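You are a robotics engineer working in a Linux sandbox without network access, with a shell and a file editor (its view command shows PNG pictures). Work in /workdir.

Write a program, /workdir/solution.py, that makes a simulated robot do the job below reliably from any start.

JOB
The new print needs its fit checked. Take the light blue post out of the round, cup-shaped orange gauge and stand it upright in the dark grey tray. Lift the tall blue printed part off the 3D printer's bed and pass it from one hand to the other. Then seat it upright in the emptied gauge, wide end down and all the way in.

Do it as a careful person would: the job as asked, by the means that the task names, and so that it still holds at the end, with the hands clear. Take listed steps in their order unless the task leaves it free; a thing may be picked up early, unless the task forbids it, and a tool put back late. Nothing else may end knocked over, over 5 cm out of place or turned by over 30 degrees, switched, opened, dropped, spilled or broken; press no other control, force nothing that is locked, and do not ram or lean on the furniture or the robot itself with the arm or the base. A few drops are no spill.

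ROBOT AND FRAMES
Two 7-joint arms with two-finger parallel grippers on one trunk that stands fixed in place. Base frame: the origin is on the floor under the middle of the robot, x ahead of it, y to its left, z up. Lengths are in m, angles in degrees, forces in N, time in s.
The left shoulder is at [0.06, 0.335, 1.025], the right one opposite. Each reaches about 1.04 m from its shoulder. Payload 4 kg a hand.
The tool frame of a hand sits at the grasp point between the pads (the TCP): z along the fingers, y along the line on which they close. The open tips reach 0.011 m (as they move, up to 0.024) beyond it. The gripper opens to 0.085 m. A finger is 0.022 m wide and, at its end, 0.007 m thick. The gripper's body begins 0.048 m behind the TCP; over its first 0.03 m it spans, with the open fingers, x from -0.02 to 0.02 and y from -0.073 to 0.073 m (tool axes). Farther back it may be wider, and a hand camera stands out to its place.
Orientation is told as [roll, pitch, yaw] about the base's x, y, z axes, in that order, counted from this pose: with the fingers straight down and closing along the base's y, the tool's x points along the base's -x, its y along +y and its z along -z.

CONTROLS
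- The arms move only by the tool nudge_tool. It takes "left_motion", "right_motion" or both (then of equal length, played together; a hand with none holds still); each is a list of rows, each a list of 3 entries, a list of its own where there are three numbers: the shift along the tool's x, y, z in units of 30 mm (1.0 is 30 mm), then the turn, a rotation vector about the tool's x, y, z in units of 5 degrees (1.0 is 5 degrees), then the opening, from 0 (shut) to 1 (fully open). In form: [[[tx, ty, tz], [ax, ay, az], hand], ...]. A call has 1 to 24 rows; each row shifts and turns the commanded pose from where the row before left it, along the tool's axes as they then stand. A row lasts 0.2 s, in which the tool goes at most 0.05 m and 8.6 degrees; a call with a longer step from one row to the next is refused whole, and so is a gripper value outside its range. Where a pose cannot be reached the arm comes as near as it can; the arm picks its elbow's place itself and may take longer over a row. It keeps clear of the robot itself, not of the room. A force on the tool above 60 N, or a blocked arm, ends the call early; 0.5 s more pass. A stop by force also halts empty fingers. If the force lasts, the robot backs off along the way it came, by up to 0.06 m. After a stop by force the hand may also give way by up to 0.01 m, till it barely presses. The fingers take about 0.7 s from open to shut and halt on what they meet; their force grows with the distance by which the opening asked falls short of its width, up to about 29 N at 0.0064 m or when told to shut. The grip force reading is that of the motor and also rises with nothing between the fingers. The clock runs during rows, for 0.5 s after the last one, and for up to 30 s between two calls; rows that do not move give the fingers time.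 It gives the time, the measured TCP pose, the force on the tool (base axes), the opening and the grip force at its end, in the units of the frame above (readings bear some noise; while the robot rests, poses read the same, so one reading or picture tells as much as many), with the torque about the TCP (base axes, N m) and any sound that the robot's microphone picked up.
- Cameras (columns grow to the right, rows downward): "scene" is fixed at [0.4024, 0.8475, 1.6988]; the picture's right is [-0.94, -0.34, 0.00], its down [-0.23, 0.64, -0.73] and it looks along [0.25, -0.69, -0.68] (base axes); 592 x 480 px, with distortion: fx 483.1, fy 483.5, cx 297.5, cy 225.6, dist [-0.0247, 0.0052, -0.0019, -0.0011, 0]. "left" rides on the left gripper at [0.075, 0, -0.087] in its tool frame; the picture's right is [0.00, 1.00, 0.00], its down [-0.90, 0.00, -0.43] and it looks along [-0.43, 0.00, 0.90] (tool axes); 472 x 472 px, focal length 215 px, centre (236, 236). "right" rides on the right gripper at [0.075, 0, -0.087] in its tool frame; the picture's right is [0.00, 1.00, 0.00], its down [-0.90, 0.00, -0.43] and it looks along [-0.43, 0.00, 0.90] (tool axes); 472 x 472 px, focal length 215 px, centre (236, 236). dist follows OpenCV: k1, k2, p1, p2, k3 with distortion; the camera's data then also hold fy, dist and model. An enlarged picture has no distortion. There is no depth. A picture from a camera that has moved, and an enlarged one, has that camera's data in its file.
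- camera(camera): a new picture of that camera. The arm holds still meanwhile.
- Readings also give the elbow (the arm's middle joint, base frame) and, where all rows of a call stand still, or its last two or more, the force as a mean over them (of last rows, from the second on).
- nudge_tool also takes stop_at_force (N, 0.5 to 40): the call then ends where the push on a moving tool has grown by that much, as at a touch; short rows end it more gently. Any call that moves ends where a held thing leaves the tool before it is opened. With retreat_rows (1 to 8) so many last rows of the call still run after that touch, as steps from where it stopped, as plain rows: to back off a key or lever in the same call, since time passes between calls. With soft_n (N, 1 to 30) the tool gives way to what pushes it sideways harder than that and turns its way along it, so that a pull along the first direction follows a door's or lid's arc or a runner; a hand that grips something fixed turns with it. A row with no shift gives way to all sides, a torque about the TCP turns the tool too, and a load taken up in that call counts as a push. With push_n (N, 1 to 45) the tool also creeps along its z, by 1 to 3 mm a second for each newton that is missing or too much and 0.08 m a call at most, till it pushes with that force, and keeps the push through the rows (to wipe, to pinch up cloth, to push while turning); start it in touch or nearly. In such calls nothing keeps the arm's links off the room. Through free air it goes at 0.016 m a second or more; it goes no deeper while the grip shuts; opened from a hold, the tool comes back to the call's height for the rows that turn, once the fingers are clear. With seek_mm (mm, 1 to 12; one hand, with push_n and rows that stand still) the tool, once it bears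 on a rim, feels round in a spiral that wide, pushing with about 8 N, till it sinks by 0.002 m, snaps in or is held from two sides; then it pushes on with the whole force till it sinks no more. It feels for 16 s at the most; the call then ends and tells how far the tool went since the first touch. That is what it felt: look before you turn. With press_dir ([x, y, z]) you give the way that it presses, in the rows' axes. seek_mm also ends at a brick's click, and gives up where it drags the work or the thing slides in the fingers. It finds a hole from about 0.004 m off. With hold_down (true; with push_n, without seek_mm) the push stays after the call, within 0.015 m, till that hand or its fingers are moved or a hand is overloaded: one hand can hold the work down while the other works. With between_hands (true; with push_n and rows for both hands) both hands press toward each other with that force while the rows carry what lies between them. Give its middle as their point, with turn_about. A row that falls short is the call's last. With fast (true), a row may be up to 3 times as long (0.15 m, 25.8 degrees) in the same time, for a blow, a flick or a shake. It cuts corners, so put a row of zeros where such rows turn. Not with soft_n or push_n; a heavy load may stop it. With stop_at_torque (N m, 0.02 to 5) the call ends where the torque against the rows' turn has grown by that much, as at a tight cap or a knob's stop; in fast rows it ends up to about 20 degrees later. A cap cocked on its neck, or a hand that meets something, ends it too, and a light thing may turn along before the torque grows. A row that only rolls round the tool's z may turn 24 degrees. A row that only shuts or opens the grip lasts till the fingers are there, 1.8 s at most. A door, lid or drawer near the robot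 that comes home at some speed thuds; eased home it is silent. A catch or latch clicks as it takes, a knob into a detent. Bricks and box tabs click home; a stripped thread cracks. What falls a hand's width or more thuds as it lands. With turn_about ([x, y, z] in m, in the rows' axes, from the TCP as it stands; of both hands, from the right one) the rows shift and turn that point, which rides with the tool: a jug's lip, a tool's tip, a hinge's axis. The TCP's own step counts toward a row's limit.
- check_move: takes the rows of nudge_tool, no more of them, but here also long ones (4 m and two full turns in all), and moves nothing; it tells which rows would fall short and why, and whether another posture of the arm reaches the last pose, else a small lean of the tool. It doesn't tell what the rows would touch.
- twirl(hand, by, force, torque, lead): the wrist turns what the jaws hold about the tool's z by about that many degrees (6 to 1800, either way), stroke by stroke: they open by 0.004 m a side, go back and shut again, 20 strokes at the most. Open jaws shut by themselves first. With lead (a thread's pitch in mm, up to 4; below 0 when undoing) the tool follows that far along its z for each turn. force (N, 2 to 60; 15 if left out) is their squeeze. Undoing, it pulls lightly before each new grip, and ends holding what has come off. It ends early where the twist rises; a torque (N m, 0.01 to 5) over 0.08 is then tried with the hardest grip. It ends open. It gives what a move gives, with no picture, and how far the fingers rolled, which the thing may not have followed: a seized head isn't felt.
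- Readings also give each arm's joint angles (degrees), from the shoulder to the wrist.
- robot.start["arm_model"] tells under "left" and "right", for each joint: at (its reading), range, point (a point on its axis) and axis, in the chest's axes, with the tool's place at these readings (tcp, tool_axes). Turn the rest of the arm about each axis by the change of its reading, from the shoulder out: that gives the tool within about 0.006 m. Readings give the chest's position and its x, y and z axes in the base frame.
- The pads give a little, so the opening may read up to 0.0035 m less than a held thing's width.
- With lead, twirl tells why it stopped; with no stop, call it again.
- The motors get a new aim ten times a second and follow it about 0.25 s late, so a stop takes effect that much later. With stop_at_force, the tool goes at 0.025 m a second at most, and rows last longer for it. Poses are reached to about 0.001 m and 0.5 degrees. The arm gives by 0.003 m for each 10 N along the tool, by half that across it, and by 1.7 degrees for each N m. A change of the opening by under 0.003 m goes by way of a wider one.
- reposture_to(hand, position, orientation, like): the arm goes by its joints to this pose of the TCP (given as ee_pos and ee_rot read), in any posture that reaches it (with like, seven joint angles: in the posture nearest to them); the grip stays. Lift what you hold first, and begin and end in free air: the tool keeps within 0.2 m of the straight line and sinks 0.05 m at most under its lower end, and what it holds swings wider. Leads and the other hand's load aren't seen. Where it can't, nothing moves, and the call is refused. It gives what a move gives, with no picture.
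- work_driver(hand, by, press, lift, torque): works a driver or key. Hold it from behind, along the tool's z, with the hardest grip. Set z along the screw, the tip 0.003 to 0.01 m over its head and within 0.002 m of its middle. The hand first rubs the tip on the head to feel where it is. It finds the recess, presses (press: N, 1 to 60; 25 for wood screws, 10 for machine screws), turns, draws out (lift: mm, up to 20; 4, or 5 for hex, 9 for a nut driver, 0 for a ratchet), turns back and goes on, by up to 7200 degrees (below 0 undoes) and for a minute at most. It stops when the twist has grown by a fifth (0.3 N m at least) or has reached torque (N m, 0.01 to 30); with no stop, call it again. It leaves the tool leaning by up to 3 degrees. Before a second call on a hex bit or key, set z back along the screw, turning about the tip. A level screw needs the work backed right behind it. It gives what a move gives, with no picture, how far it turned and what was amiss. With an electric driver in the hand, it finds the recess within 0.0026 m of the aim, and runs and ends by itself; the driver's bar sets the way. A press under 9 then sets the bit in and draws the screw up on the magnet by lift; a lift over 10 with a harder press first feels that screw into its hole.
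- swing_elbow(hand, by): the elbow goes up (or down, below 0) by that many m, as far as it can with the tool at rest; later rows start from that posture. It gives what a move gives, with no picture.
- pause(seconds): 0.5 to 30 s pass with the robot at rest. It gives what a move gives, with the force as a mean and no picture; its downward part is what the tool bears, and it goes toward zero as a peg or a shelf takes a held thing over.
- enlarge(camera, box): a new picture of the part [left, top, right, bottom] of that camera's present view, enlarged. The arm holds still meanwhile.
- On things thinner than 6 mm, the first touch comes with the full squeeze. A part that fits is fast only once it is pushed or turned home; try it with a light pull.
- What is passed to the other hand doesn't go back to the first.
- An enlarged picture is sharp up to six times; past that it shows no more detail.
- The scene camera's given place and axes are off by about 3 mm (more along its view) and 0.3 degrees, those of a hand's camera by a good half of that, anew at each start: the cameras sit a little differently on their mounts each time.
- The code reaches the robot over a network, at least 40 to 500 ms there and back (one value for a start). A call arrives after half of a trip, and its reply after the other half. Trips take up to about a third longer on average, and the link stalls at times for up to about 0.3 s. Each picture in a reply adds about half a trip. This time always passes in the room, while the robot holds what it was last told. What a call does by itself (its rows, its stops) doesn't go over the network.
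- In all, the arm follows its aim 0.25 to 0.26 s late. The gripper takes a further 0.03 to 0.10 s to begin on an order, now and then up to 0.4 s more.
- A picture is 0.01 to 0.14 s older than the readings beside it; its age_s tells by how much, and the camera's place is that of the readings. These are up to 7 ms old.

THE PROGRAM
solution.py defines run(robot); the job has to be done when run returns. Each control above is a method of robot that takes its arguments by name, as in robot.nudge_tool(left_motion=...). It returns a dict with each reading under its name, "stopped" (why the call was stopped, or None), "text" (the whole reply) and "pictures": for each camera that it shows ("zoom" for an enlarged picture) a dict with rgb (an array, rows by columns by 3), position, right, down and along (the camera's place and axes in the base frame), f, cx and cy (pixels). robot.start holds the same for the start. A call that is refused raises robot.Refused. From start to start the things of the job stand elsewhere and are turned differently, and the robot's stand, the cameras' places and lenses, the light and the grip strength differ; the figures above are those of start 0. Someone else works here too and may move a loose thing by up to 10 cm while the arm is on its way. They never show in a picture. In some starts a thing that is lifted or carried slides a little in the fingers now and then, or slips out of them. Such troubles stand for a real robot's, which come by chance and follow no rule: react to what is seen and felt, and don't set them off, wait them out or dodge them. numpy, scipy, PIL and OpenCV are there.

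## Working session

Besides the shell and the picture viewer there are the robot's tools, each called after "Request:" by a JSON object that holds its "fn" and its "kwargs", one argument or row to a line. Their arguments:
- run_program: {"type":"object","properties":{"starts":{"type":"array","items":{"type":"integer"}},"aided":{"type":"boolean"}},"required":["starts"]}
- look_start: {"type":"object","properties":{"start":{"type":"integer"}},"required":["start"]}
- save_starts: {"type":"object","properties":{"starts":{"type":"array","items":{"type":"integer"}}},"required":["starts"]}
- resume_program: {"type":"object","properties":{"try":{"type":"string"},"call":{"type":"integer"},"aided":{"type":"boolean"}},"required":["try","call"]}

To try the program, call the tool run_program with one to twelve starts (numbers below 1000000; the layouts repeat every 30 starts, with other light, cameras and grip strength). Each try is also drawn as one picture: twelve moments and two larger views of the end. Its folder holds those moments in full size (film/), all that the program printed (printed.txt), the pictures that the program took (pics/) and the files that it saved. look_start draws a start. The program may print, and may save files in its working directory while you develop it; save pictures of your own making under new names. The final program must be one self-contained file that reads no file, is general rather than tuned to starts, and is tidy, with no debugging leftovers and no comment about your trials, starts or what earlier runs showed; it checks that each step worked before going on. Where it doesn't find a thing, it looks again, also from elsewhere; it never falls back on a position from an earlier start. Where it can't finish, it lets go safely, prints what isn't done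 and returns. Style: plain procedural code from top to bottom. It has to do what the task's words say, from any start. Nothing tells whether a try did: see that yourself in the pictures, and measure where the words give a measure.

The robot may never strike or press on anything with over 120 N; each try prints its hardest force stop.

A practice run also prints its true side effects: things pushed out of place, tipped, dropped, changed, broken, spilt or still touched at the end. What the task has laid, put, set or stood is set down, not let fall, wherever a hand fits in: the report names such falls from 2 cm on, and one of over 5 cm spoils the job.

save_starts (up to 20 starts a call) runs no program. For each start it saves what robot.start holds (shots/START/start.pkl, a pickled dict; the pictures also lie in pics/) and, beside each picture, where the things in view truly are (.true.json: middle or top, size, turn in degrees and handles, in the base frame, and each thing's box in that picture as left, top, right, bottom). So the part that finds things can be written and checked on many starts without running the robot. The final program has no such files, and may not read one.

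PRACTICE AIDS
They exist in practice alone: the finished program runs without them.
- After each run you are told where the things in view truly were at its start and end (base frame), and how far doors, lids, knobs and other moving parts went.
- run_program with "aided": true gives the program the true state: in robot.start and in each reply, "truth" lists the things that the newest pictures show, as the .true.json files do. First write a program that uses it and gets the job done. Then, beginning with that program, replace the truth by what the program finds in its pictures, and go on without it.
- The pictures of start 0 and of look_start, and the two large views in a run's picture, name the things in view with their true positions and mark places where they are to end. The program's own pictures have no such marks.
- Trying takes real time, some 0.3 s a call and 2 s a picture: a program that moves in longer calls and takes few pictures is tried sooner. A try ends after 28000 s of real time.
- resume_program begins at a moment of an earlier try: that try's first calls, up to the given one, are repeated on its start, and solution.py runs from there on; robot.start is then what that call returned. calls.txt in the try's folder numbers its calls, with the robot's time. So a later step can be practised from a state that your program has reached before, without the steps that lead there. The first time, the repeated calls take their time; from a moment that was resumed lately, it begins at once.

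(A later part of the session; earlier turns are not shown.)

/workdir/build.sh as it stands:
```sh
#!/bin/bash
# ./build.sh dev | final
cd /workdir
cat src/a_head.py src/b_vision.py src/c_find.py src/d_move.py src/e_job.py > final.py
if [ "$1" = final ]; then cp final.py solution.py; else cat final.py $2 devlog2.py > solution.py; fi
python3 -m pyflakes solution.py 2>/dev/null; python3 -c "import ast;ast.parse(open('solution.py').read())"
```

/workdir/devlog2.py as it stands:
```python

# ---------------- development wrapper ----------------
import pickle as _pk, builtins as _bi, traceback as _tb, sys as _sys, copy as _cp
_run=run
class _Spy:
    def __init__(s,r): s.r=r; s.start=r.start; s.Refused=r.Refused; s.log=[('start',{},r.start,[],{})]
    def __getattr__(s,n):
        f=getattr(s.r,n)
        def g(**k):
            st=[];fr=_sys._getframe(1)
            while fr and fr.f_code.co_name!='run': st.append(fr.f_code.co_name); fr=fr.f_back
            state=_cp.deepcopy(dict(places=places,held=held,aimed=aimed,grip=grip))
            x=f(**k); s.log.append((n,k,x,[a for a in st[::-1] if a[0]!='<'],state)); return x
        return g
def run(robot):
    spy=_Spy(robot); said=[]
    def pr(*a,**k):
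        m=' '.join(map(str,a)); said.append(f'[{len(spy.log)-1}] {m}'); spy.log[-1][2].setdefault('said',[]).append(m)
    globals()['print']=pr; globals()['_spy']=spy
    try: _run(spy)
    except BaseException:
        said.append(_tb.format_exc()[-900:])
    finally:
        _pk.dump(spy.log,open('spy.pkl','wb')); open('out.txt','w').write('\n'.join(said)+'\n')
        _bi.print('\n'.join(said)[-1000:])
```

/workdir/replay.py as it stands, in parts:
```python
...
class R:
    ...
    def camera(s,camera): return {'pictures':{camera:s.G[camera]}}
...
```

Request:
{"fn": "run_program", "kwargs": {
  "starts": [32,37,43,48,53],
  "aided": true
}}

```text
start 32: the program ran to its end; ended at 212 s after 227 calls; force stops 0; side effects: none; picture: runs/021_start32/film.png
truly, at the start (base frame, m): light blue printed post middle [0.535, 0.252, 0.975], turned 45.0 degrees; finished parts tray middle [0.678, 0.443, 0.914], turned 96.0 degrees; blue printed part middle [0.882, 0.056, 1.058], turned 45.0 degrees; orange flange gauge middle [0.535, 0.252, 0.915], turned 45.0 degrees; laptop middle [0.562, -0.225, 0.91], turned 45.0 degrees; rubber stamp middle [0.265, -0.343, 0.939], turned 45.0 degrees
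truly, at the end (base frame, m): light blue printed post middle [0.681, 0.462, 0.973], turned 76.0 degrees; finished parts tray middle [0.678, 0.443, 0.914], turned 96.0 degrees; blue printed part middle [0.529, 0.258, 0.975], turned 23.0 degrees; orange flange gauge middle [0.529, 0.258, 0.915], turned 44.0 degrees; laptop middle [0.562, -0.225, 0.91], turned 45.0 degrees; rubber stamp middle [0.265, -0.343, 0.939], turned 45.0 degrees; laptop lid middle [0.715, -0.378, 1.026], turned to 128.1 degrees (shut 0.0, open 135.0); job card middle [0.375, -0.431, 0.901], turned 135.0 degrees
truly, parts that move: laptop lid turns from 0 (shut) to 135 (open) degrees: 128.1 at the start, 128.1 to 128.1 on the way, 128.1 at the end; near touch panel stop button slides from 0 (shut) to 5 (open) mm: -0 at the start, -0 to -0 on the way, -0 at the end; print bed slides from 0 (shut) to 170 (open) mm: 0 at the start, 0 to 0 on the way, 0 at the end; left airtight box clip turns from 0 (shut) to 95 (open) degrees: 0 at the start, 0 to 0 on the way, 0 at the end; right airtight box clip turns from 0 (shut) to 95 (open) degrees: 0 at the start, 0 to 0 on the way, 0 at the end; gantry cable chain slides from 0 (shut) to 85 (open) mm: 0 at the start, 0 to 0.1 on the way, 0.1 at the end; print head slides from 0 (shut) to 110 (open) mm: 0 at the start, 0 to 0 on the way, 0 at the end; bed cable chain slides from 0 (shut) to 85 (open) mm: 0 at the start, 0 to 0 on the way, 0 at the end
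[14] post [-71.  41.]
[32] tray [-32.  64.]
[73] part [26. 20.]
[98] Trying to pass the part from hand to hand: the part slipped out of the left hand
[163] gauge [-49.   4.]
[227] The post stands in the tray and the part is seated in the gauge.

start 37: the program ran to its end; ended at 175 s after 193 calls; force stops 0; side effects: none; picture: runs/021_start37/film.png
truly, at the start (base frame, m): light blue printed post middle [0.605, 0.322, 0.975], turned 45.0 degrees; finished parts tray middle [0.537, 0.539, 0.914], turned -137.0 degrees; blue printed part middle [0.917, 0.091, 1.058], turned 45.0 degrees; orange flange gauge middle [0.605, 0.322, 0.915], turned 45.0 degrees; laptop middle [0.598, -0.189, 0.91], turned 45.0 degrees; rubber stamp middle [0.3, -0.308, 0.939], turned 45.0 degrees; near touch panel middle [0.294, 0.65, 0.919], turned 49.0 degrees
truly, at the end (base frame, m): light blue printed post middle [0.548, 0.547, 0.973], turned 80.0 degrees; finished parts tray middle [0.537, 0.539, 0.914], turned -137.0 degrees; blue printed part middle [0.598, 0.326, 0.975], turned 16.0 degrees; orange flange gauge middle [0.599, 0.326, 0.915], turned 44.0 degrees; laptop middle [0.598, -0.189, 0.91], turned 45.0 degrees; rubber stamp middle [0.3, -0.308, 0.939], turned 45.0 degrees; job card middle [0.41, -0.396, 0.901], turned 135.0 degrees; laptop lid middle [0.751, -0.343, 1.026], turned to 128.1 degrees (shut 0.0, open 135.0)
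truly, parts that move: laptop lid turns from 0 (shut) to 135 (open) degrees: 128.1 at the start, 128.1 to 128.1 on the way, 128.1 at the end; print bed slides from 0 (shut) to 170 (open) mm: 0 at the start, 0 to 0 on the way, 0 at the end; bed cable chain slides from 0 (shut) to 85 (open) mm: 0 at the start, 0 to 0 on the way, 0 at the end; gantry cable chain slides from 0 (shut) to 85 (open) mm: 0 at the start, 0 to 0.1 on the way, 0.1 at the end; left airtight box clip turns from 0 (shut) to 95 (open) degrees: 0 at the start, 0 to 0 on the way, 0 at the end; print head slides from 0 (shut) to 110 (open) mm: 0 at the start, 0 to 0 on the way, 0 at the end; printer gantry slides from 0 (shut) to 168 (open) mm: 0 at the start, 0 to 0.1 on the way, 0.1 at the end; head cable chain slides from 0 (shut) to 55 (open) mm: 0 at the start, 0 to 0 on the way, 0 at the end
[14] post [ 16. -46.]
[32] tray [-25. -37.]
[69] part [ 15. -24.]
[133] gauge [58. 13.]
[193] The post stands in the tray and the part is seated in the gauge.

start 43: the program ran to its end; ended at 183 s after 235 calls; force stops 0; side effects: none; picture: runs/021_start43/film.png
truly, at the start (base frame, m): light blue printed post middle [0.634, 0.281, 0.975], turned 45.0 degrees; finished parts tray middle [0.886, 0.537, 0.914], turned -51.0 degrees; blue printed part middle [0.952, 0.056, 1.058], turned 45.0 degrees; orange flange gauge middle [0.634, 0.281, 0.915], turned 45.0 degrees; laptop middle [0.633, -0.225, 0.91], turned 45.0 degrees; rubber stamp middle [0.336, -0.343, 0.939], turned 45.0 degrees
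truly, at the end (base frame, m): light blue printed post middle [0.892, 0.54, 0.973], turned 76.0 degrees; finished parts tray middle [0.886, 0.537, 0.914], turned -51.0 degrees; blue printed part middle [0.626, 0.285, 0.975], turned 18.0 degrees; orange flange gauge middle [0.626, 0.285, 0.915], turned 44.0 degrees; laptop middle [0.633, -0.225, 0.91], turned 45.0 degrees; rubber stamp middle [0.336, -0.343, 0.939], turned 45.0 degrees; job card middle [0.445, -0.431, 0.901], turned 135.0 degrees
truly, parts that move: print bed slides from 0 (shut) to 170 (open) mm: 0 at the start, 0 to 0 on the way, 0 at the end; bed cable chain slides from 0 (shut) to 85 (open) mm: 0 at the start, 0 to 0 on the way, 0 at the end; left airtight box clip turns from 0 (shut) to 95 (open) degrees: 0 at the start, 0 to 0 on the way, 0 at the end; gantry cable chain slides from 0 (shut) to 85 (open) mm: 0 at the start, 0 to 0.1 on the way, 0.1 at the end; print head slides from 0 (shut) to 110 (open) mm: 0 at the start, 0 to 0 on the way, 0 at the end; printer gantry slides from 0 (shut) to 168 (open) mm: 0 at the start, 0 to 0.2 on the way, 0.2 at the end; head cable chain slides from 0 (shut) to 55 (open) mm: 0 at the start, 0 to 0 on the way, 0 at the end; near touch panel stop button slides from 0 (shut) to 5 (open) mm: -0 at the start, -0 to -0 on the way, -0 at the end
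[14] post [-53. -55.]
[32] tray [-95. -30.]
[77] part [-1. 24.]
[105] Trying to pass the part from hand to hand: the part has slid to the tips of the left fingers
[172] gauge [-35.  46.]
[235] The post stands in the tray and the part is seated in the gauge.

start 48: the program ran to its end; ended at 194 s after 197 calls; force stops 0; side effects: none; picture: runs/021_start48/film.png
truly, at the start (base frame, m): light blue printed post middle [0.564, 0.211, 0.975], turned 45.0 degrees; finished parts tray middle [0.707, 0.442, 0.914], turned 148.0 degrees; blue printed part middle [0.917, 0.021, 1.058], turned 45.0 degrees; orange flange gauge middle [0.564, 0.211, 0.915], turned 45.0 degrees; near touch panel middle [0.294, 0.579, 0.919], turned 49.0 degrees; rubber stamp middle [0.3, -0.378, 0.939], turned 45.0 degrees; laptop middle [0.598, -0.26, 0.91], turned 45.0 degrees
truly, at the end (base frame, m): light blue printed post middle [0.705, 0.45, 0.973], turned 76.0 degrees; finished parts tray middle [0.707, 0.442, 0.914], turned 148.0 degrees; blue printed part middle [0.562, 0.22, 0.975], turned 13.0 degrees; orange flange gauge middle [0.562, 0.22, 0.915], turned 46.0 degrees; laptop middle [0.598, -0.26, 0.91], turned 45.0 degrees; rubber stamp middle [0.3, -0.378, 0.939], turned 45.0 degrees; near touch panel middle [0.294, 0.579, 0.919], turned 49.0 degrees
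truly, parts that move: print bed slides from 0 (shut) to 170 (open) mm: 0 at the start, 0 to 0 on the way, 0 at the end; left airtight box clip turns from 0 (shut) to 95 (open) degrees: 0 at the start, 0 to 0 on the way, 0 at the end; right airtight box clip turns from 0 (shut) to 95 (open) degrees: 0 at the start, 0 to 0 on the way, 0 at the end; print head slides from 0 (shut) to 110 (open) mm: 0 at the start, 0 to 0 on the way, 0 at the end; gantry cable chain slides from 0 (shut) to 85 (open) mm: 0 at the start, 0 to 0.1 on the way, 0.1 at the end; printer gantry slides from 0 (shut) to 168 (open) mm: 0 at the start, 0 to 0.1 on the way, 0.1 at the end; bed cable chain slides from 0 (shut) to 85 (open) mm: 0 at the start, 0 to 0 on the way, 0 at the end; head cable chain slides from 0 (shut) to 55 (open) mm: 0 at the start, 0 to 0 on the way, 0 at the end
[14] post [ 48. -64.]
[32] tray [-90.  37.]
[75] part [-47. -11.]
[139] gauge [ 47. -32.]
[197] The post stands in the tray and the part is seated in the gauge.

start 53: the program ran to its end; ended at 176 s after 205 calls; force stops 0; side effects: none; picture: runs/021_start53/film.png
truly, at the start (base frame, m): light blue printed post middle [0.58, 0.156, 0.975], turned 45.0 degrees; finished parts tray middle [0.739, 0.347, 0.914], turned -72.0 degrees; blue printed part middle [0.952, -0.015, 1.058], turned 45.0 degrees; orange flange gauge middle [0.581, 0.156, 0.915], turned 45.0 degrees; rubber stamp middle [0.336, -0.414, 0.939], turned 45.0 degrees; laptop middle [0.633, -0.296, 0.91], turned 45.0 degrees
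truly, at the end (base frame, m): light blue printed post middle [0.748, 0.35, 0.973], turned 80.0 degrees; finished parts tray middle [0.739, 0.347, 0.914], turned -72.0 degrees; blue printed part middle [0.573, 0.162, 0.975], turned 11.0 degrees; orange flange gauge middle [0.573, 0.162, 0.915], turned 45.0 degrees; laptop middle [0.633, -0.296, 0.91], turned 45.0 degrees; near touch panel middle [0.329, 0.544, 0.919], turned 49.0 degrees; rubber stamp middle [0.336, -0.414, 0.939], turned 45.0 degrees
truly, parts that move: near touch panel stop button slides from 0 (shut) to 5 (open) mm: -0 at the start, -0 to -0 on the way, -0 at the end; left airtight box clip turns from 0 (shut) to 95 (open) degrees: 0 at the start, 0 to 0 on the way, 0 at the end; print bed slides from 0 (shut) to 170 (open) mm: 0 at the start, 0 to 0 on the way, 0 at the end; right airtight box clip turns from 0 (shut) to 95 (open) degrees: 0 at the start, 0 to 0 on the way, 0 at the end; gantry cable chain slides from 0 (shut) to 85 (open) mm: 0 at the start, 0 to 0.1 on the way, 0.1 at the end; print head slides from 0 (shut) to 110 (open) mm: 0 at the start, 0 to 0 on the way, 0 at the end; printer gantry slides from 0 (shut) to 168 (open) mm: 0 at the start, 0 to 0.1 on the way, 0.1 at the end; bed cable chain slides from 0 (shut) to 85 (open) mm: 0 at the start, 0 to 0 on the way, 0 at the end
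[14] post [-74.  43.]
[32] tray [-47.  16.]
[77] part [-40.  27.]
[143] gauge [-35. -34.]
[205] The post stands in the tray and the part is seated in the gauge.
```

```bash
cd /workdir && python3 summ.py runs/021_* | grep -v '"\(post\|part\|tray\|gauge\) \['; python3 trace.py runs/021_start32 30 56 | cut -c1-130;  python3 trace.py runs/021_start32 88 100 | cut -c1-130
```

```text
021_start32 t=204 pics=130 F=12 qmargin=10 ins=1 post[19 -5] gauge moved 8 OK
      96 part slid 28 l tilt1
      98 "Trying to pass the part from hand to hand: the part slipped out of the left hand"
021_start37 t=168 pics=113 F=4 qmargin=12 ins=1 post[-14   2] gauge moved 7 OK
021_start43 t=177 pics=135 F=3 qmargin=14 ins=1 post[1 7] gauge moved 9 OK
      36 post slid 5 l tilt0
      48 post slid 6 l tilt0
      100 part slid 31 l tilt1
      105 "Trying to pass the part from hand to hand: the part has slid to the tips of the left fingers"
      135 part slid 7 l tilt0
021_start48 t=185 pics=115 F=4 qmargin=17 ins=1 post[ 6 -6] gauge moved 9 OK
021_start53 t=169 pics=119 F=3 qmargin=13 ins=1 post[0 9] gauge moved 10 OK
      34 post slid 31 l tilt0
      36 post slid 14 l tilt2
      46 post slid 4 l tilt2
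       left:h=72~[2,-1,-1]/0v0
   SAID tray [-32.  64.]
       tray~[-30,74]
34 post_into_tray>carry>shift l [537,251,1019] o 31 F [0,1,-1] q    
       left:h=70~[2,-2,1]/0v0
36 post_into_tray>carry>shift l [554,289,1019] o 31 F [0,0,-2] q    
       left:h=69~[3,-1,2]/0v0
38 post_into_tray>carry>shift l [570,327,1018] o 31 F [0,1,-1] q    
       left:h=70~[2,0,1]/0v1
40 post_into_tray>carry>shift l [586,366,1018] o 31 F [1,1,-1] q    
       left:h=70~[2,0,1]/0v1
42 post_into_tray>carry>shift l [601,404,1018] o 31 F [0,0,-1] q    
       left:h=69~[3,0,2]/0v0
44 post_into_tray>carry>shift l [618,442,1017] o 31 F [0,0,-1] q    
       left:h=69~[2,0,1]/0v0
46 post_into_tray>carry>shift l [634,479,1017] o 31 F [0,1,-1] q    
       left:h=69~[2,0,1]/0v0
48 post_into_tray>carry>shift l [649,518,1016] o 31 F [0,0,-1] q    
       left:h=69~[3,1,1]/0v0
       tray~[5,19]
54 post_into_tray>carry>shift l [667,488,1018] o 31 F [0,0,-1] q    
       left:h=70~[4,0,1]/0v0
56 post_into_tray>carry>shift l [684,461,1019] o 31 F [0,0,-1] q    
end t 204.4 {'post': ([0.681, 0.462, 0.973], 0), 'tray': ([0.678, 0.443, 0.914], 0), 'part': ([0.529, 0.258, 0.975], 0), 'gauge': 
88 pick_up>close_on>set_fingers l [884,56,1087] o 31 F [0,1,0] q    
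       left:h=99~[1,0,-1]/0v0
       gauge~[1,10]
       post~[3,12,0]/0v0
96 pass_part>carry>shift l [884,56,1119] o 31 F [0,-1,0] q    
       left:h=125~[1,0,1]/0v1
98 pass_part>carry>shift l [883,55,1144] o 0 F [0,0,0] q  stopped in row 2 (left hand): the held thing left the tool;   
   SAID Trying to pass the part from hand to hand: the part slipped out of the left hand
       part~[-1,0,-89]/0v0
99 clear_hands>let_go l [883,55,1157] o 0 F [-5,0,-11] q    
100 clear_hands>let_go>set_fingers l [883,55,1157] o 85 F [0,-1,0] q    
end t 204.4 {'post': ([0.681, 0.462, 0.973], 0), 'tray': ([0.678, 0.443, 0.914], 0), 'part': ([0.529, 0.258, 0.975], 0), 'gauge': 
```

```bash
cd /workdir && cp solution.py /tmp/sol_keep.py && cat > solution.py <<'E'
import cv2, numpy as np
def run(robot):
    print(robot.start['left_ee_pos'], robot.start['left_contact_force'], robot.start['left_torque'], robot.start['text'][-300:])
    a=robot.enlarge(camera='scene',box=[60,60,330,330])['pictures']['zoom']['rgb']
    b=robot.camera(camera='right')['pictures']['right']['rgb']
    c=robot.camera(camera='left')['pictures']['left']['rgb']
    cv2.imwrite('touch.png',np.hstack([cv2.resize(x,(560,560)) for x in (a,b,c)])[:,:,::-1])
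E
sed -n 97,102p runs/021_start32/calls.txt | cut -c1-200
```

```text
97 95.8 s camera
98 97.8 s nudge_tool
99 99.3 s nudge_tool
100 102.3 s nudge_tool
101 104.1 s nudge_tool
102 104.3 s check_move
```

Request:
{"fn": "resume_program", "kwargs": {
  "try": "021_start32",
  "call": 99
}}

```text
start 32: the program ran to its end; ended at 100 s after 3 calls; force stops 0; side effects: print head is still touched; picture: runs/022_start32/film.png
truly, at the start (base frame, m): light blue printed post middle [0.535, 0.252, 0.975], turned 45.0 degrees; finished parts tray middle [0.678, 0.443, 0.914], turned 96.0 degrees; blue printed part middle [0.882, 0.056, 1.058], turned 45.0 degrees; orange flange gauge middle [0.535, 0.252, 0.915], turned 45.0 degrees; laptop middle [0.562, -0.225, 0.91], turned 45.0 degrees; rubber stamp middle [0.265, -0.343, 0.939], turned 45.0 degrees
truly, at the end (base frame, m): light blue printed post middle [0.681, 0.462, 0.973], turned 76.0 degrees; finished parts tray middle [0.678, 0.443, 0.914], turned 96.0 degrees; blue printed part middle [0.884, 0.056, 1.058], turned 51.0 degrees; orange flange gauge middle [0.535, 0.253, 0.915], turned 45.0 degrees; print head middle [0.962, 0.047, 1.224], slid to -0.0 (shut 0.0, open 0.11); printer gantry middle [0.963, -0.016, 1.219], slid to 0.0001 (shut 0.0, open 0.168); gantry cable chain middle [0.992, 0.135, 1.077], slid to 0.0001 (shut 0.0, open 0.085); print bed middle [0.884, 0.056, 0.98], slid to 0.0 (shut 0.0, open 0.17); head cable chain middle [0.941, -0.105, 1.22], slid to -0.0 (shut 0.0, open 0.055); bed cable chain middle [0.964, 0.08, 0.93], slid to 0.0 (shut 0.0, open 0.085); filament printer middle [0.985, 0.002, 1.181], turned 45.0 degrees; blue filament strand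 middle [0.981, 0.107, 1.395]; laptop middle [0.562, -0.225, 0.91], turned 45.0 degrees; loaded blue spool middle [1.037, 0.054, 1.43], turned 135.0 degrees; rubber stamp middle [0.265, -0.343, 0.939], turned 45.0 degrees; laptop lid middle [0.715, -0.378, 1.026], turned to 128.1 degrees (shut 0.0, open 135.0)
truly, parts that move: laptop lid turns from 0 (shut) to 135 (open) degrees: 128.1 at the start, 128.1 to 128.1 on the way, 128.1 at the end; near touch panel stop button slides from 0 (shut) to 5 (open) mm: -0 at the start, -0 to -0 on the way, -0 at the end; print bed slides from 0 (shut) to 170 (open) mm: 0 at the start, 0 to 0 on the way, 0 at the end; left airtight box clip turns from 0 (shut) to 95 (open) degrees: 0 at the start, 0 to 0 on the way, 0 at the end; print head slides from 0 (shut) to 110 (open) mm: 0 at the start, 0 to 0 on the way, -0 at the end; bed cable chain slides from 0 (shut) to 85 (open) mm: 0 at the start, 0 to 0 on the way, 0 at the end; printer gantry slides from 0 (shut) to 168 (open) mm: 0 at the start, 0 to 0.1 on the way, 0.1 at the end; head cable chain slides from 0 (shut) to 55 (open) mm: 0 at the start, 0 to 0 on the way, -0 at the end
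[0.8832, 0.0547, 1.1572] [-4.9, -0.2, -11.4] [0.04, 0.17, -0.05] _grasp_force: 0.1
right_joint angles: [8.9, -12.3, -0.2, 127.8, 96.6, -32.3, -81.0]
right_elbow: [-0.0315, -0.3502, 1.4379]
left joints allow a turn about the tool's z of: [340.0, -360.0]
chest position: [0.0001, -0.0001, 1.0248]
chest axes: [[1.0, 0.0, -0.0002], [0.0, 1.0, 0.0], [0.0002, 0.0, 1.0]]
```

View /workdir/runs/022_start32/touch.png

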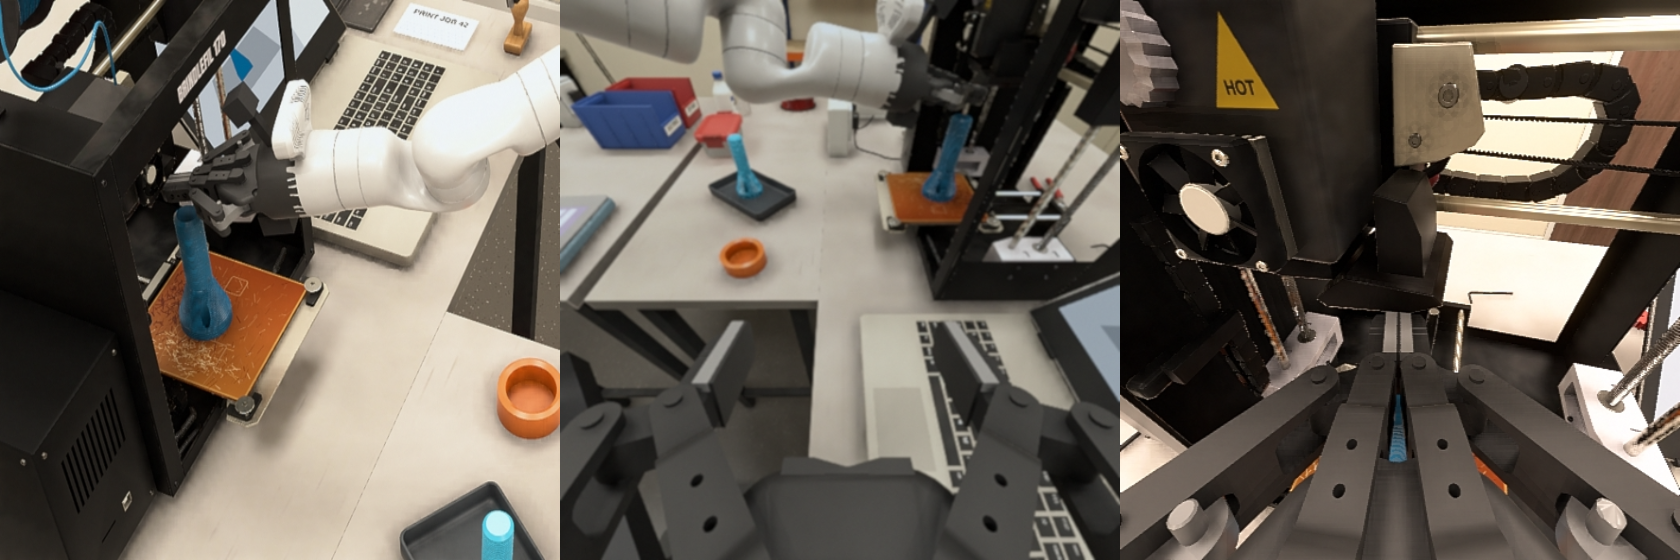

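```bash
cd /workdir && ./build.sh dev && ls runs/022_start32
```

```text
calls.txt
film
film.png
pics
printed.txt
solution.py
touch.png
```

```bash
cd /workdir && cat build.sh && wc -l src/*.py && cat src/a_head.py src/d_move.py
```

```text
#!/bin/bash
# ./build.sh dev | final
cd /workdir
cat src/a_head.py src/b_vision.py src/c_find.py src/d_move.py src/e_job.py > final.py
if [ "$1" = final ]; then cp final.py solution.py; else cat final.py $2 devlog2.py > solution.py; fi
python3 -m pyflakes solution.py 2>/dev/null; python3 -c "import ast;ast.parse(open('solution.py').read())"
   96 src/a_head.py
  113 src/b_vision.py
  168 src/c_find.py
  275 src/d_move.py
  415 src/e_job.py
 1067 total
"""Fit check of a new print: the post goes into the tray, the part from the printer to the other hand and into the gauge."""
from itertools import product

import cv2
import numpy as np
from scipy.optimize import least_squares
from scipy.spatial import cKDTree
from scipy.spatial.distance import cdist
from scipy.spatial.transform import Rotation

UP = np.array([0.0, 0.0, 1.0])

# The round things are given as convex sections of (radius, height) rings.
# The post and the printed part have the same shape; either is called a piece.
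FOOT_RADIUS, SHAFT_RADIUS, PIECE_HEIGHT = 0.0315, 0.016, 0.138
PIECE = [[(FOOT_RADIUS, 0.0), (FOOT_RADIUS, 0.010), (SHAFT_RADIUS, 0.052)],
         [(SHAFT_RADIUS, 0.052), (SHAFT_RADIUS, 0.134), (0.012, PIECE_HEIGHT)]]
LYING_SLOPE, PROPPED_SLOPE = -0.125, 0.6
GAUGE_RADIUS, GAUGE_HEIGHT, GAUGE_FLOOR = 0.042, 0.030, 0.006
GAUGE = [[(GAUGE_RADIUS, 0.0), (GAUGE_RADIUS, 0.027), (0.037, GAUGE_HEIGHT)]]
TRAY_HALF, TRAY_HEIGHT, TRAY_FLOOR = np.array([0.100, 0.065]), 0.028, 0.004

# Heights of the bench top and the printer's bed, and those at which a held foot and an empty hand travel.
BENCH, BED, BED_HALF = 0.900, 0.989, 0.089
CARRY_HEIGHTS, TRAVEL_HEIGHT = (BENCH + 0.048, BED + 0.030, BENCH + 0.170), BENCH + 0.190

SHOULDER = {"left": np.array([0.06, 0.335, 1.025]), "right": np.array([0.06, -0.335, 1.025])}
WRIST_BEHIND_TOOL, WRIST_REACH = 0.31, (0.26, 0.728)
# Where a hand waits (position, heading, dip), and a posture there that is far from the joints' ends.
REST = {"left": ([0.47, 0.27, 1.17], -25, 30), "right": ([0.45, -0.10, 1.17], 45, 25)}
REST_POSTURE = [0, -15, 0, 125, 105, -35, -90]
# A hand as spheres (x, y, z, radius) in the tool frame: its fingers, and its body with the wrist and the camera.
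FINGERS_OPEN = np.array([[0, side * y, z, radius] for side in (-1, 1)
                         for y, z, radius in ((0.046, 0.0, 0.013), (0.050, -0.028, 0.017), (0.051, -0.060, 0.022))])
FINGERS_SHUT = np.array([[0, side * y, z, radius] for side in (-1, 1)
                         for y, z, radius in ((0.004, 0.015, 0.013), (0.018, -0.020, 0.017), (0.040, -0.060, 0.022))])
HAND_BODY = np.array([[0, 0, -z, 0.043 + 0.03 * z] for z in (0.10, 0.14, 0.18, 0.22, 0.26, 0.30, 0.34)]
                     + [[0.075, 0, -0.105, 0.032], [0.05, 0, -0.16, 0.035]])
OTHER = {"left": "right", "right": "left", "post": "part", "part": "post"}

readings = {}   # the robot's newest readings
aimed = {}      # hand: its commanded position and axes
grip = {}       # hand: its commanded opening
held = {}       # hand: name, foot and axis of its piece, in the tool frame
places = {}     # post, part: foot and axis; gauge: middle of its base; tray, bed: middle and heading


class Trouble(Exception):
    """A step did not work, and things have to be looked at afresh."""


def unit(vector):
    return vector / np.linalg.norm(vector)


def level(vector):
    return np.array([vector[0], vector[1], 0.0])


def at_height(point, height):
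    return level(point) + height * UP


def apart(one, another):
    return np.linalg.norm(level(one - another))


def bearing(vector):
    return np.degrees(np.arctan2(vector[1], vector[0]))


def wrapped(degrees):
    return (degrees + 180) % 360 - 180


def toward(heading):
    return np.array([np.cos(np.radians(heading)), np.sin(np.radians(heading)), 0.0])


def turn(axis, degrees):
    return Rotation.from_rotvec(np.radians(degrees) * np.asarray(axis)).as_matrix()


def lean(axis):
    return np.degrees(np.arccos(np.clip(axis[2], -1, 1)))


def tipping(axis):
    """The shortest turn that takes the vertical to this axis."""
    return turn(toward(bearing(axis) + 90), lean(axis))


def aim(heading, dip):
    """Tool axes with the fingers pointing along a heading, dipped below the level, the camera on top."""
    return turn(UP, heading) @ turn([0, 1, 0], dip) @ np.array([[0, 0, 1], [0, -1, 0], [1, 0, 0]])


# ---------------------------------------------------------------- keeping clear

def ring_of_spheres(middle, tilt, radius, size):
    return [[*(middle + radius * tilt @ toward(heading)), size] for heading in range(0, 360, 40)]


def piece_spheres(foot, axis):
    return np.array(ring_of_spheres(foot + 0.008 * axis, tipping(axis), FOOT_RADIUS - 0.008, 0.008)
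                    + [[*(foot + height * axis), radius]
                       for height, radius in ((0.026, 0.026), (0.05, 0.018), (0.075, 0.018), (0.1, 0.018), (0.122, 0.018))])


def hand_spheres(hand, position, axes, with_load=True):
    """Spheres that cover a hand at this pose, with what it holds."""
    opening = 0.38 if hand in held else grip[hand]
    spheres = [opening * FINGERS_OPEN + (1 - opening) * FINGERS_SHUT, HAND_BODY]
    if with_load and hand in held:
        spheres.append(piece_spheres(*held[hand][1:]))
    spheres = np.vstack(spheres)
    return np.c_[position + spheres[:, :3] @ axes.T, spheres[:, 3]]


def arm_spheres(hand):
    """Spheres that cover an arm and its hand as they stand."""
    elbow, wrist = np.array(readings[hand + "_elbow"]), SHOULDER[hand] + wrist_offset(hand, aimed[hand])
    links = np.vstack([np.linspace(SHOULDER[hand], elbow, 11), np.linspace(elbow, wrist, 9)])
    return np.vstack([np.c_[links, np.full(len(links), 0.055)], hand_spheres(hand, *aimed[hand])])


def obstacles(*leave_out):
    """Spheres that cover the arms and the things whose places are known, but for those named."""
    leave_out += tuple(name for name, _, _ in held.values())
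    spheres = [[0.0, 0.0, 0.0, 0.0]]
    for hand in SHOULDER:
        if hand not in leave_out:
            spheres += list(arm_spheres(hand))
    for name, place in places.items():
        if name in leave_out:
            continue
        if name == "gauge":
            spheres += ring_of_spheres(place + (GAUGE_HEIGHT - 0.012) * UP, np.eye(3), GAUGE_RADIUS - 0.010, 0.012)
        elif name == "tray":
            offsets = level_grid(0.13, 0.013).reshape(-1, 3)
            rim = offsets[np.abs(beyond_tray(offsets, place[1]) + 0.005) < 0.007]
            spheres += [[*(place[0] + offset + (TRAY_HEIGHT - 0.010) * UP), 0.010] for offset in rim]
        elif name == "bed":
            middle, out, across = place[0], toward(place[1]), toward(place[1] + 90)
            spheres += [[*(middle + a * out + b * across - 0.018 * UP), 0.018]
                        for a in np.linspace(-0.07, 0.09, 7) for b in np.linspace(-0.095, 0.095, 8)]
            spheres += [[*(middle - 0.02 * out + b * across + z * UP), 0.03]
                        for b in np.linspace(-0.4, 0.4, 21) for z in np.linspace(-0.07, 0.3, 10)
                        if abs(b) > 0.15 or not -0.06 < z < 0.29]
        else:
            spheres += list(piece_spheres(*place))
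    return np.array(spheres)


def turn_between(start, goal):
    return np.degrees(Rotation.from_matrix(goal[1] @ start[1].T).magnitude())


def between(start, goal, share):
    twist = np.degrees(Rotation.from_matrix(goal[1] @ start[1].T).as_rotvec())
    return start[0] + share * (goal[0] - start[0]), turn(twist, share) @ start[1]


def poses_along(way):
    poses = list(way)
    for start, goal in zip(way, way[1:]):
        count = int(np.linalg.norm(goal[0] - start[0]) / 0.025 + turn_between(start, goal) / 8) + 1
        poses += [between(start, goal, i / count) for i in range(1, count)]
    return poses


def keeps_clear(hand, way, spheres, margin, with_load=True):
    """Whether a hand that goes through these poses stays off the spheres, and its body off the bench."""
    for position, axes in poses_along(way):
        if (position[2] + HAND_BODY[:, :3] @ axes[2] - HAND_BODY[:, 3]).min() < BENCH + 0.008:
            return False
        own = hand_spheres(hand, position, axes, with_load)
        if (cdist(own[:, :3], spheres[:, :3]) - own[:, 3:] - spheres[:, 3]).min() < margin:
            return False
    return True


def wrist_offset(hand, pose):
    return pose[0] - WRIST_BEHIND_TOOL * pose[1][:, 2] - SHOULDER[hand]


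def in_reach(hand, way):
    wrists = np.array([wrist_offset(hand, pose) for pose in poses_along(way)])
    distances = np.linalg.norm(wrists, axis=1)
    return WRIST_REACH[0] < distances.min() and distances.max() < WRIST_REACH[1] and wrists[:, 0].min() > 0.03


# ---------------------------------------------------------------- moving

def measured(hand):
    turned = Rotation.from_euler("xyz", readings[hand + "_ee_rot"], degrees=True).as_matrix()
    return np.array(readings[hand + "_ee_pos"]), turned @ np.diag([-1.0, 1.0, -1.0])


def rows_along(hand, way, step, degrees):
    """Rows that take a hand through these poses, in steps no longer than these."""
    position, axes = aimed[hand]
    rows = []
    for goal, goal_axes in way:
        twist = np.degrees(Rotation.from_matrix(axes.T @ goal_axes).as_rotvec())
        count = int(max(np.linalg.norm(goal - position) / step, np.linalg.norm(twist) / degrees)) + 1
        for _ in range(count):
            rows.append([(axes.T @ (goal - position) / count / 0.03).tolist(), (twist / count / 5).tolist(), grip[hand]])
            axes = axes @ turn(twist, 1 / count)
        position = goal
    return rows


def can_follow(robot, hand, way):
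    reply = robot.check_move(**{hand + "_motion": rows_along(hand, way, 1.0, 90)})
    return hand + " hand would fall short" not in reply


def holds(hand):
    return 0.02 < readings[hand + "_opening"] < 0.07


def move(robot, hand, way, speed=0.18, **limit):
    """Go through these poses. Returns whether a touch ended it, where a limit asks for that."""
    rows = rows_along(hand, way, 0.2 * speed, 4 if hand in held else 8)
    for first in range(0, len(rows), 24):
        readings.update(robot.nudge_tool(**{hand + "_motion": rows[first:first + 24]}, **limit))
        stopped, short = readings["stopped"], "out of reach" in readings["text"]
        aimed[hand] = measured(hand) if stopped or short else way[-1]
        if hand in held and not holds(hand):
            name, foot, axis = held.pop(hand)
            places[name] = at_height(aimed[hand][0] + aimed[hand][1] @ foot, BENCH), UP
            raise Trouble(f"the {name} slipped out of the {hand} hand")
        if stopped and limit:
            return True
        if stopped or short:
            raise Trouble(f"the {hand} arm did not get through: {stopped or 'out of reach'}")
    return False


def set_fingers(robot, hand, opening):
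    grip[hand] = opening
    readings.update(robot.nudge_tool(**{hand + "_motion": [[[0, 0, 0], [0, 0, 0], opening]] * 2}))
    if readings["stopped"]:
        aimed[hand] = measured(hand)


def drawn_back(pose, distance):
    return pose[0] - distance * pose[1][:, 2], pose[1]


def raised(pose, height):
    return at_height(pose[0], max(pose[0][2], height)), pose[1]


def route(hand, goal):
    """A clear way for an empty hand to a pose, straight or over the things; None if there is none."""
    start, spheres = aimed[hand], obstacles(hand)
    if keeps_clear(hand, [start, goal], spheres, 0.02 if apart(start[0], goal[0]) > 0.04 else 0.004):
        return [goal]
    for height in (TRAVEL_HEIGHT, TRAVEL_HEIGHT + 0.08):
        over = [raised(start, height), raised(goal, height)]
        if keeps_clear(hand, over, spheres, 0.015) and keeps_clear(hand, [over[1], goal], spheres, 0.004):
            return over + [goal]
    return None


def go_to_best(robot, hand, options, leave_out=(), margin=0.008):
    """Of options (cost, way, ...), take the cheapest that is clear and that the arm can follow,
    and go to the first pose of its way."""
    aimed[hand] = measured(hand)
    spheres, refusals = obstacles(hand, *leave_out), 0
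    for option in sorted(options, key=lambda option: option[0]):
        way = option[1]
        if refusals < 30 and in_reach(hand, way) and keeps_clear(hand, way, spheres, margin):
            lead = route(hand, way[0])
            if lead and can_follow(robot, hand, lead + way[1:]):
                move(robot, hand, lead)
                return option
            refusals += 1
    return None


def go_to_rest(robot, hand):
    """Up, and back to where the hand waits, by the joints if the posture is an awkward one."""
    position, heading, dip = REST[hand]
    rest = np.array(position), aim(heading, dip)
    aimed[hand] = measured(hand)
    if aimed[hand][0][2] < TRAVEL_HEIGHT or aimed[hand][0][0] > rest[0][0] + 0.03:
        start = raised(aimed[hand], TRAVEL_HEIGHT + 0.03)
        for way in ([start, rest], [start, (rest[0], start[1])], [start]):
            if can_follow(robot, hand, way):
                move(robot, hand, way)
                break
    if np.abs(np.subtract(readings[hand + "_joint angles"], REST_POSTURE)).max() > 45 or apart(aimed[hand][0], rest[0]) > 0.05:
        orientation = Rotation.from_matrix(rest[1] @ np.diag([-1.0, 1.0, -1.0])).as_euler("xyz", degrees=True)
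        try:
            readings.update(robot.reposture_to(hand=hand, position=position, orientation=orientation.tolist(), like=REST_POSTURE))
        except robot.Refused as refusal:
            print(f"The {hand} arm keeps its posture: {refusal}")
        aimed[hand] = measured(hand)


# ---------------------------------------------------------------- looking

def clear_of_fingers(view, hand, pixels):
    """Those pixels of a hand's own picture that its palm and the links of its fingers do not cover."""
    across, down = ((pixels - view["centre"]) / view["f"]).T
    return pixels[(down < 0.33) | ((down < 0.66) & (np.abs(across) < 0.35 * grip[hand]))]


def look(robot, *cameras):
    """New views, each with a mask of where the robot is in it."""
    views = [view_of(robot.camera(camera=camera)["pictures"][camera]) for camera in cameras]
    for camera, view in zip(cameras, views):
        view["robot"] = np.zeros(view["value"].shape, np.uint8)
        for hand in SHOULDER:
            if hand == camera:
                view["robot"][int(view["centre"][1] + 0.27 * view["f"]):] = 1
                for edges in ("blue blobs", "orange blobs"):
                    blobs = [clear_of_fingers(view, hand, blob) for blob in view[edges]]
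                    view[edges] = [blob for blob in blobs if len(blob) > 15]
                continue
            for *middle, radius in arm_spheres(hand):
                if (middle - view["position"]) @ view["axes"][2] > 0.1:
                    column, row = project(view, middle).astype(int).tolist()
                    cv2.circle(view["robot"], (column, row), int(1.15 * radius * pixels_per_metre(view, middle)), 1, cv2.FILLED)
    return views


def watch(robot, hand, target, heading, distance):
    """Bring an empty hand to where its camera sees the target, along about this heading."""
    options = [(abs(aside) + abs(dip - 35) + 400 * extra, [drawn_back((target, aim(heading + aside, dip)), distance + extra)])
               for aside in range(-45, 46, 15) for dip in (25, 35, 45, 55) for extra in (0, 0.06, 0.12, 0.24)]
    return go_to_best(robot, hand, options, margin=0.04) is not None


def locate(robot, name, finder, near, within):
    """Find a thing with all cameras, moving an empty hand to other viewpoints while it is not seen."""
    hand = "right" if "left" in held else "left"
    for aside in (None, -20, 20, -45, 0):
        if aside is not None:
            watch(robot, hand, at_height(near, BENCH + 0.05), bearing(near - SHOULDER[hand]) + aside, 0.3)
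            within = min(within + 0.1, 0.5)
        place = finder(look(robot, "scene", "left", "right"), near, within)
        if place is not None:
            places[name] = place
            return place
    raise Trouble(f"the {name} is nowhere to be seen")


def locate_piece(robot, name, within):
    return locate(robot, name, lambda views, near, within: find_piece(views, name, near, within), places[name][0], within)


def locate_gauge(robot):
    return locate(robot, "gauge", find_gauge, places["gauge"], 0.15)


def locate_tray(robot):
    return locate(robot, "tray", find_tray, places["tray"][0], 0.15)


def survey(robot):
    """Find the gauge, the printer's bed and the tray, and so where to look for the post and the part."""
    ahead = SHOULDER["left"] + 0.65 * toward(-10)
    gauge = locate(robot, "gauge", find_gauge, ahead, 0.5)
    bed, _ = locate(robot, "bed", lambda views, near, within: find_bed(views), ahead, 0.5)
    locate(robot, "tray", find_tray, gauge, 0.5)
    places["post"], places["part"] = (gauge + GAUGE_FLOOR * UP, UP), (bed, UP)
```

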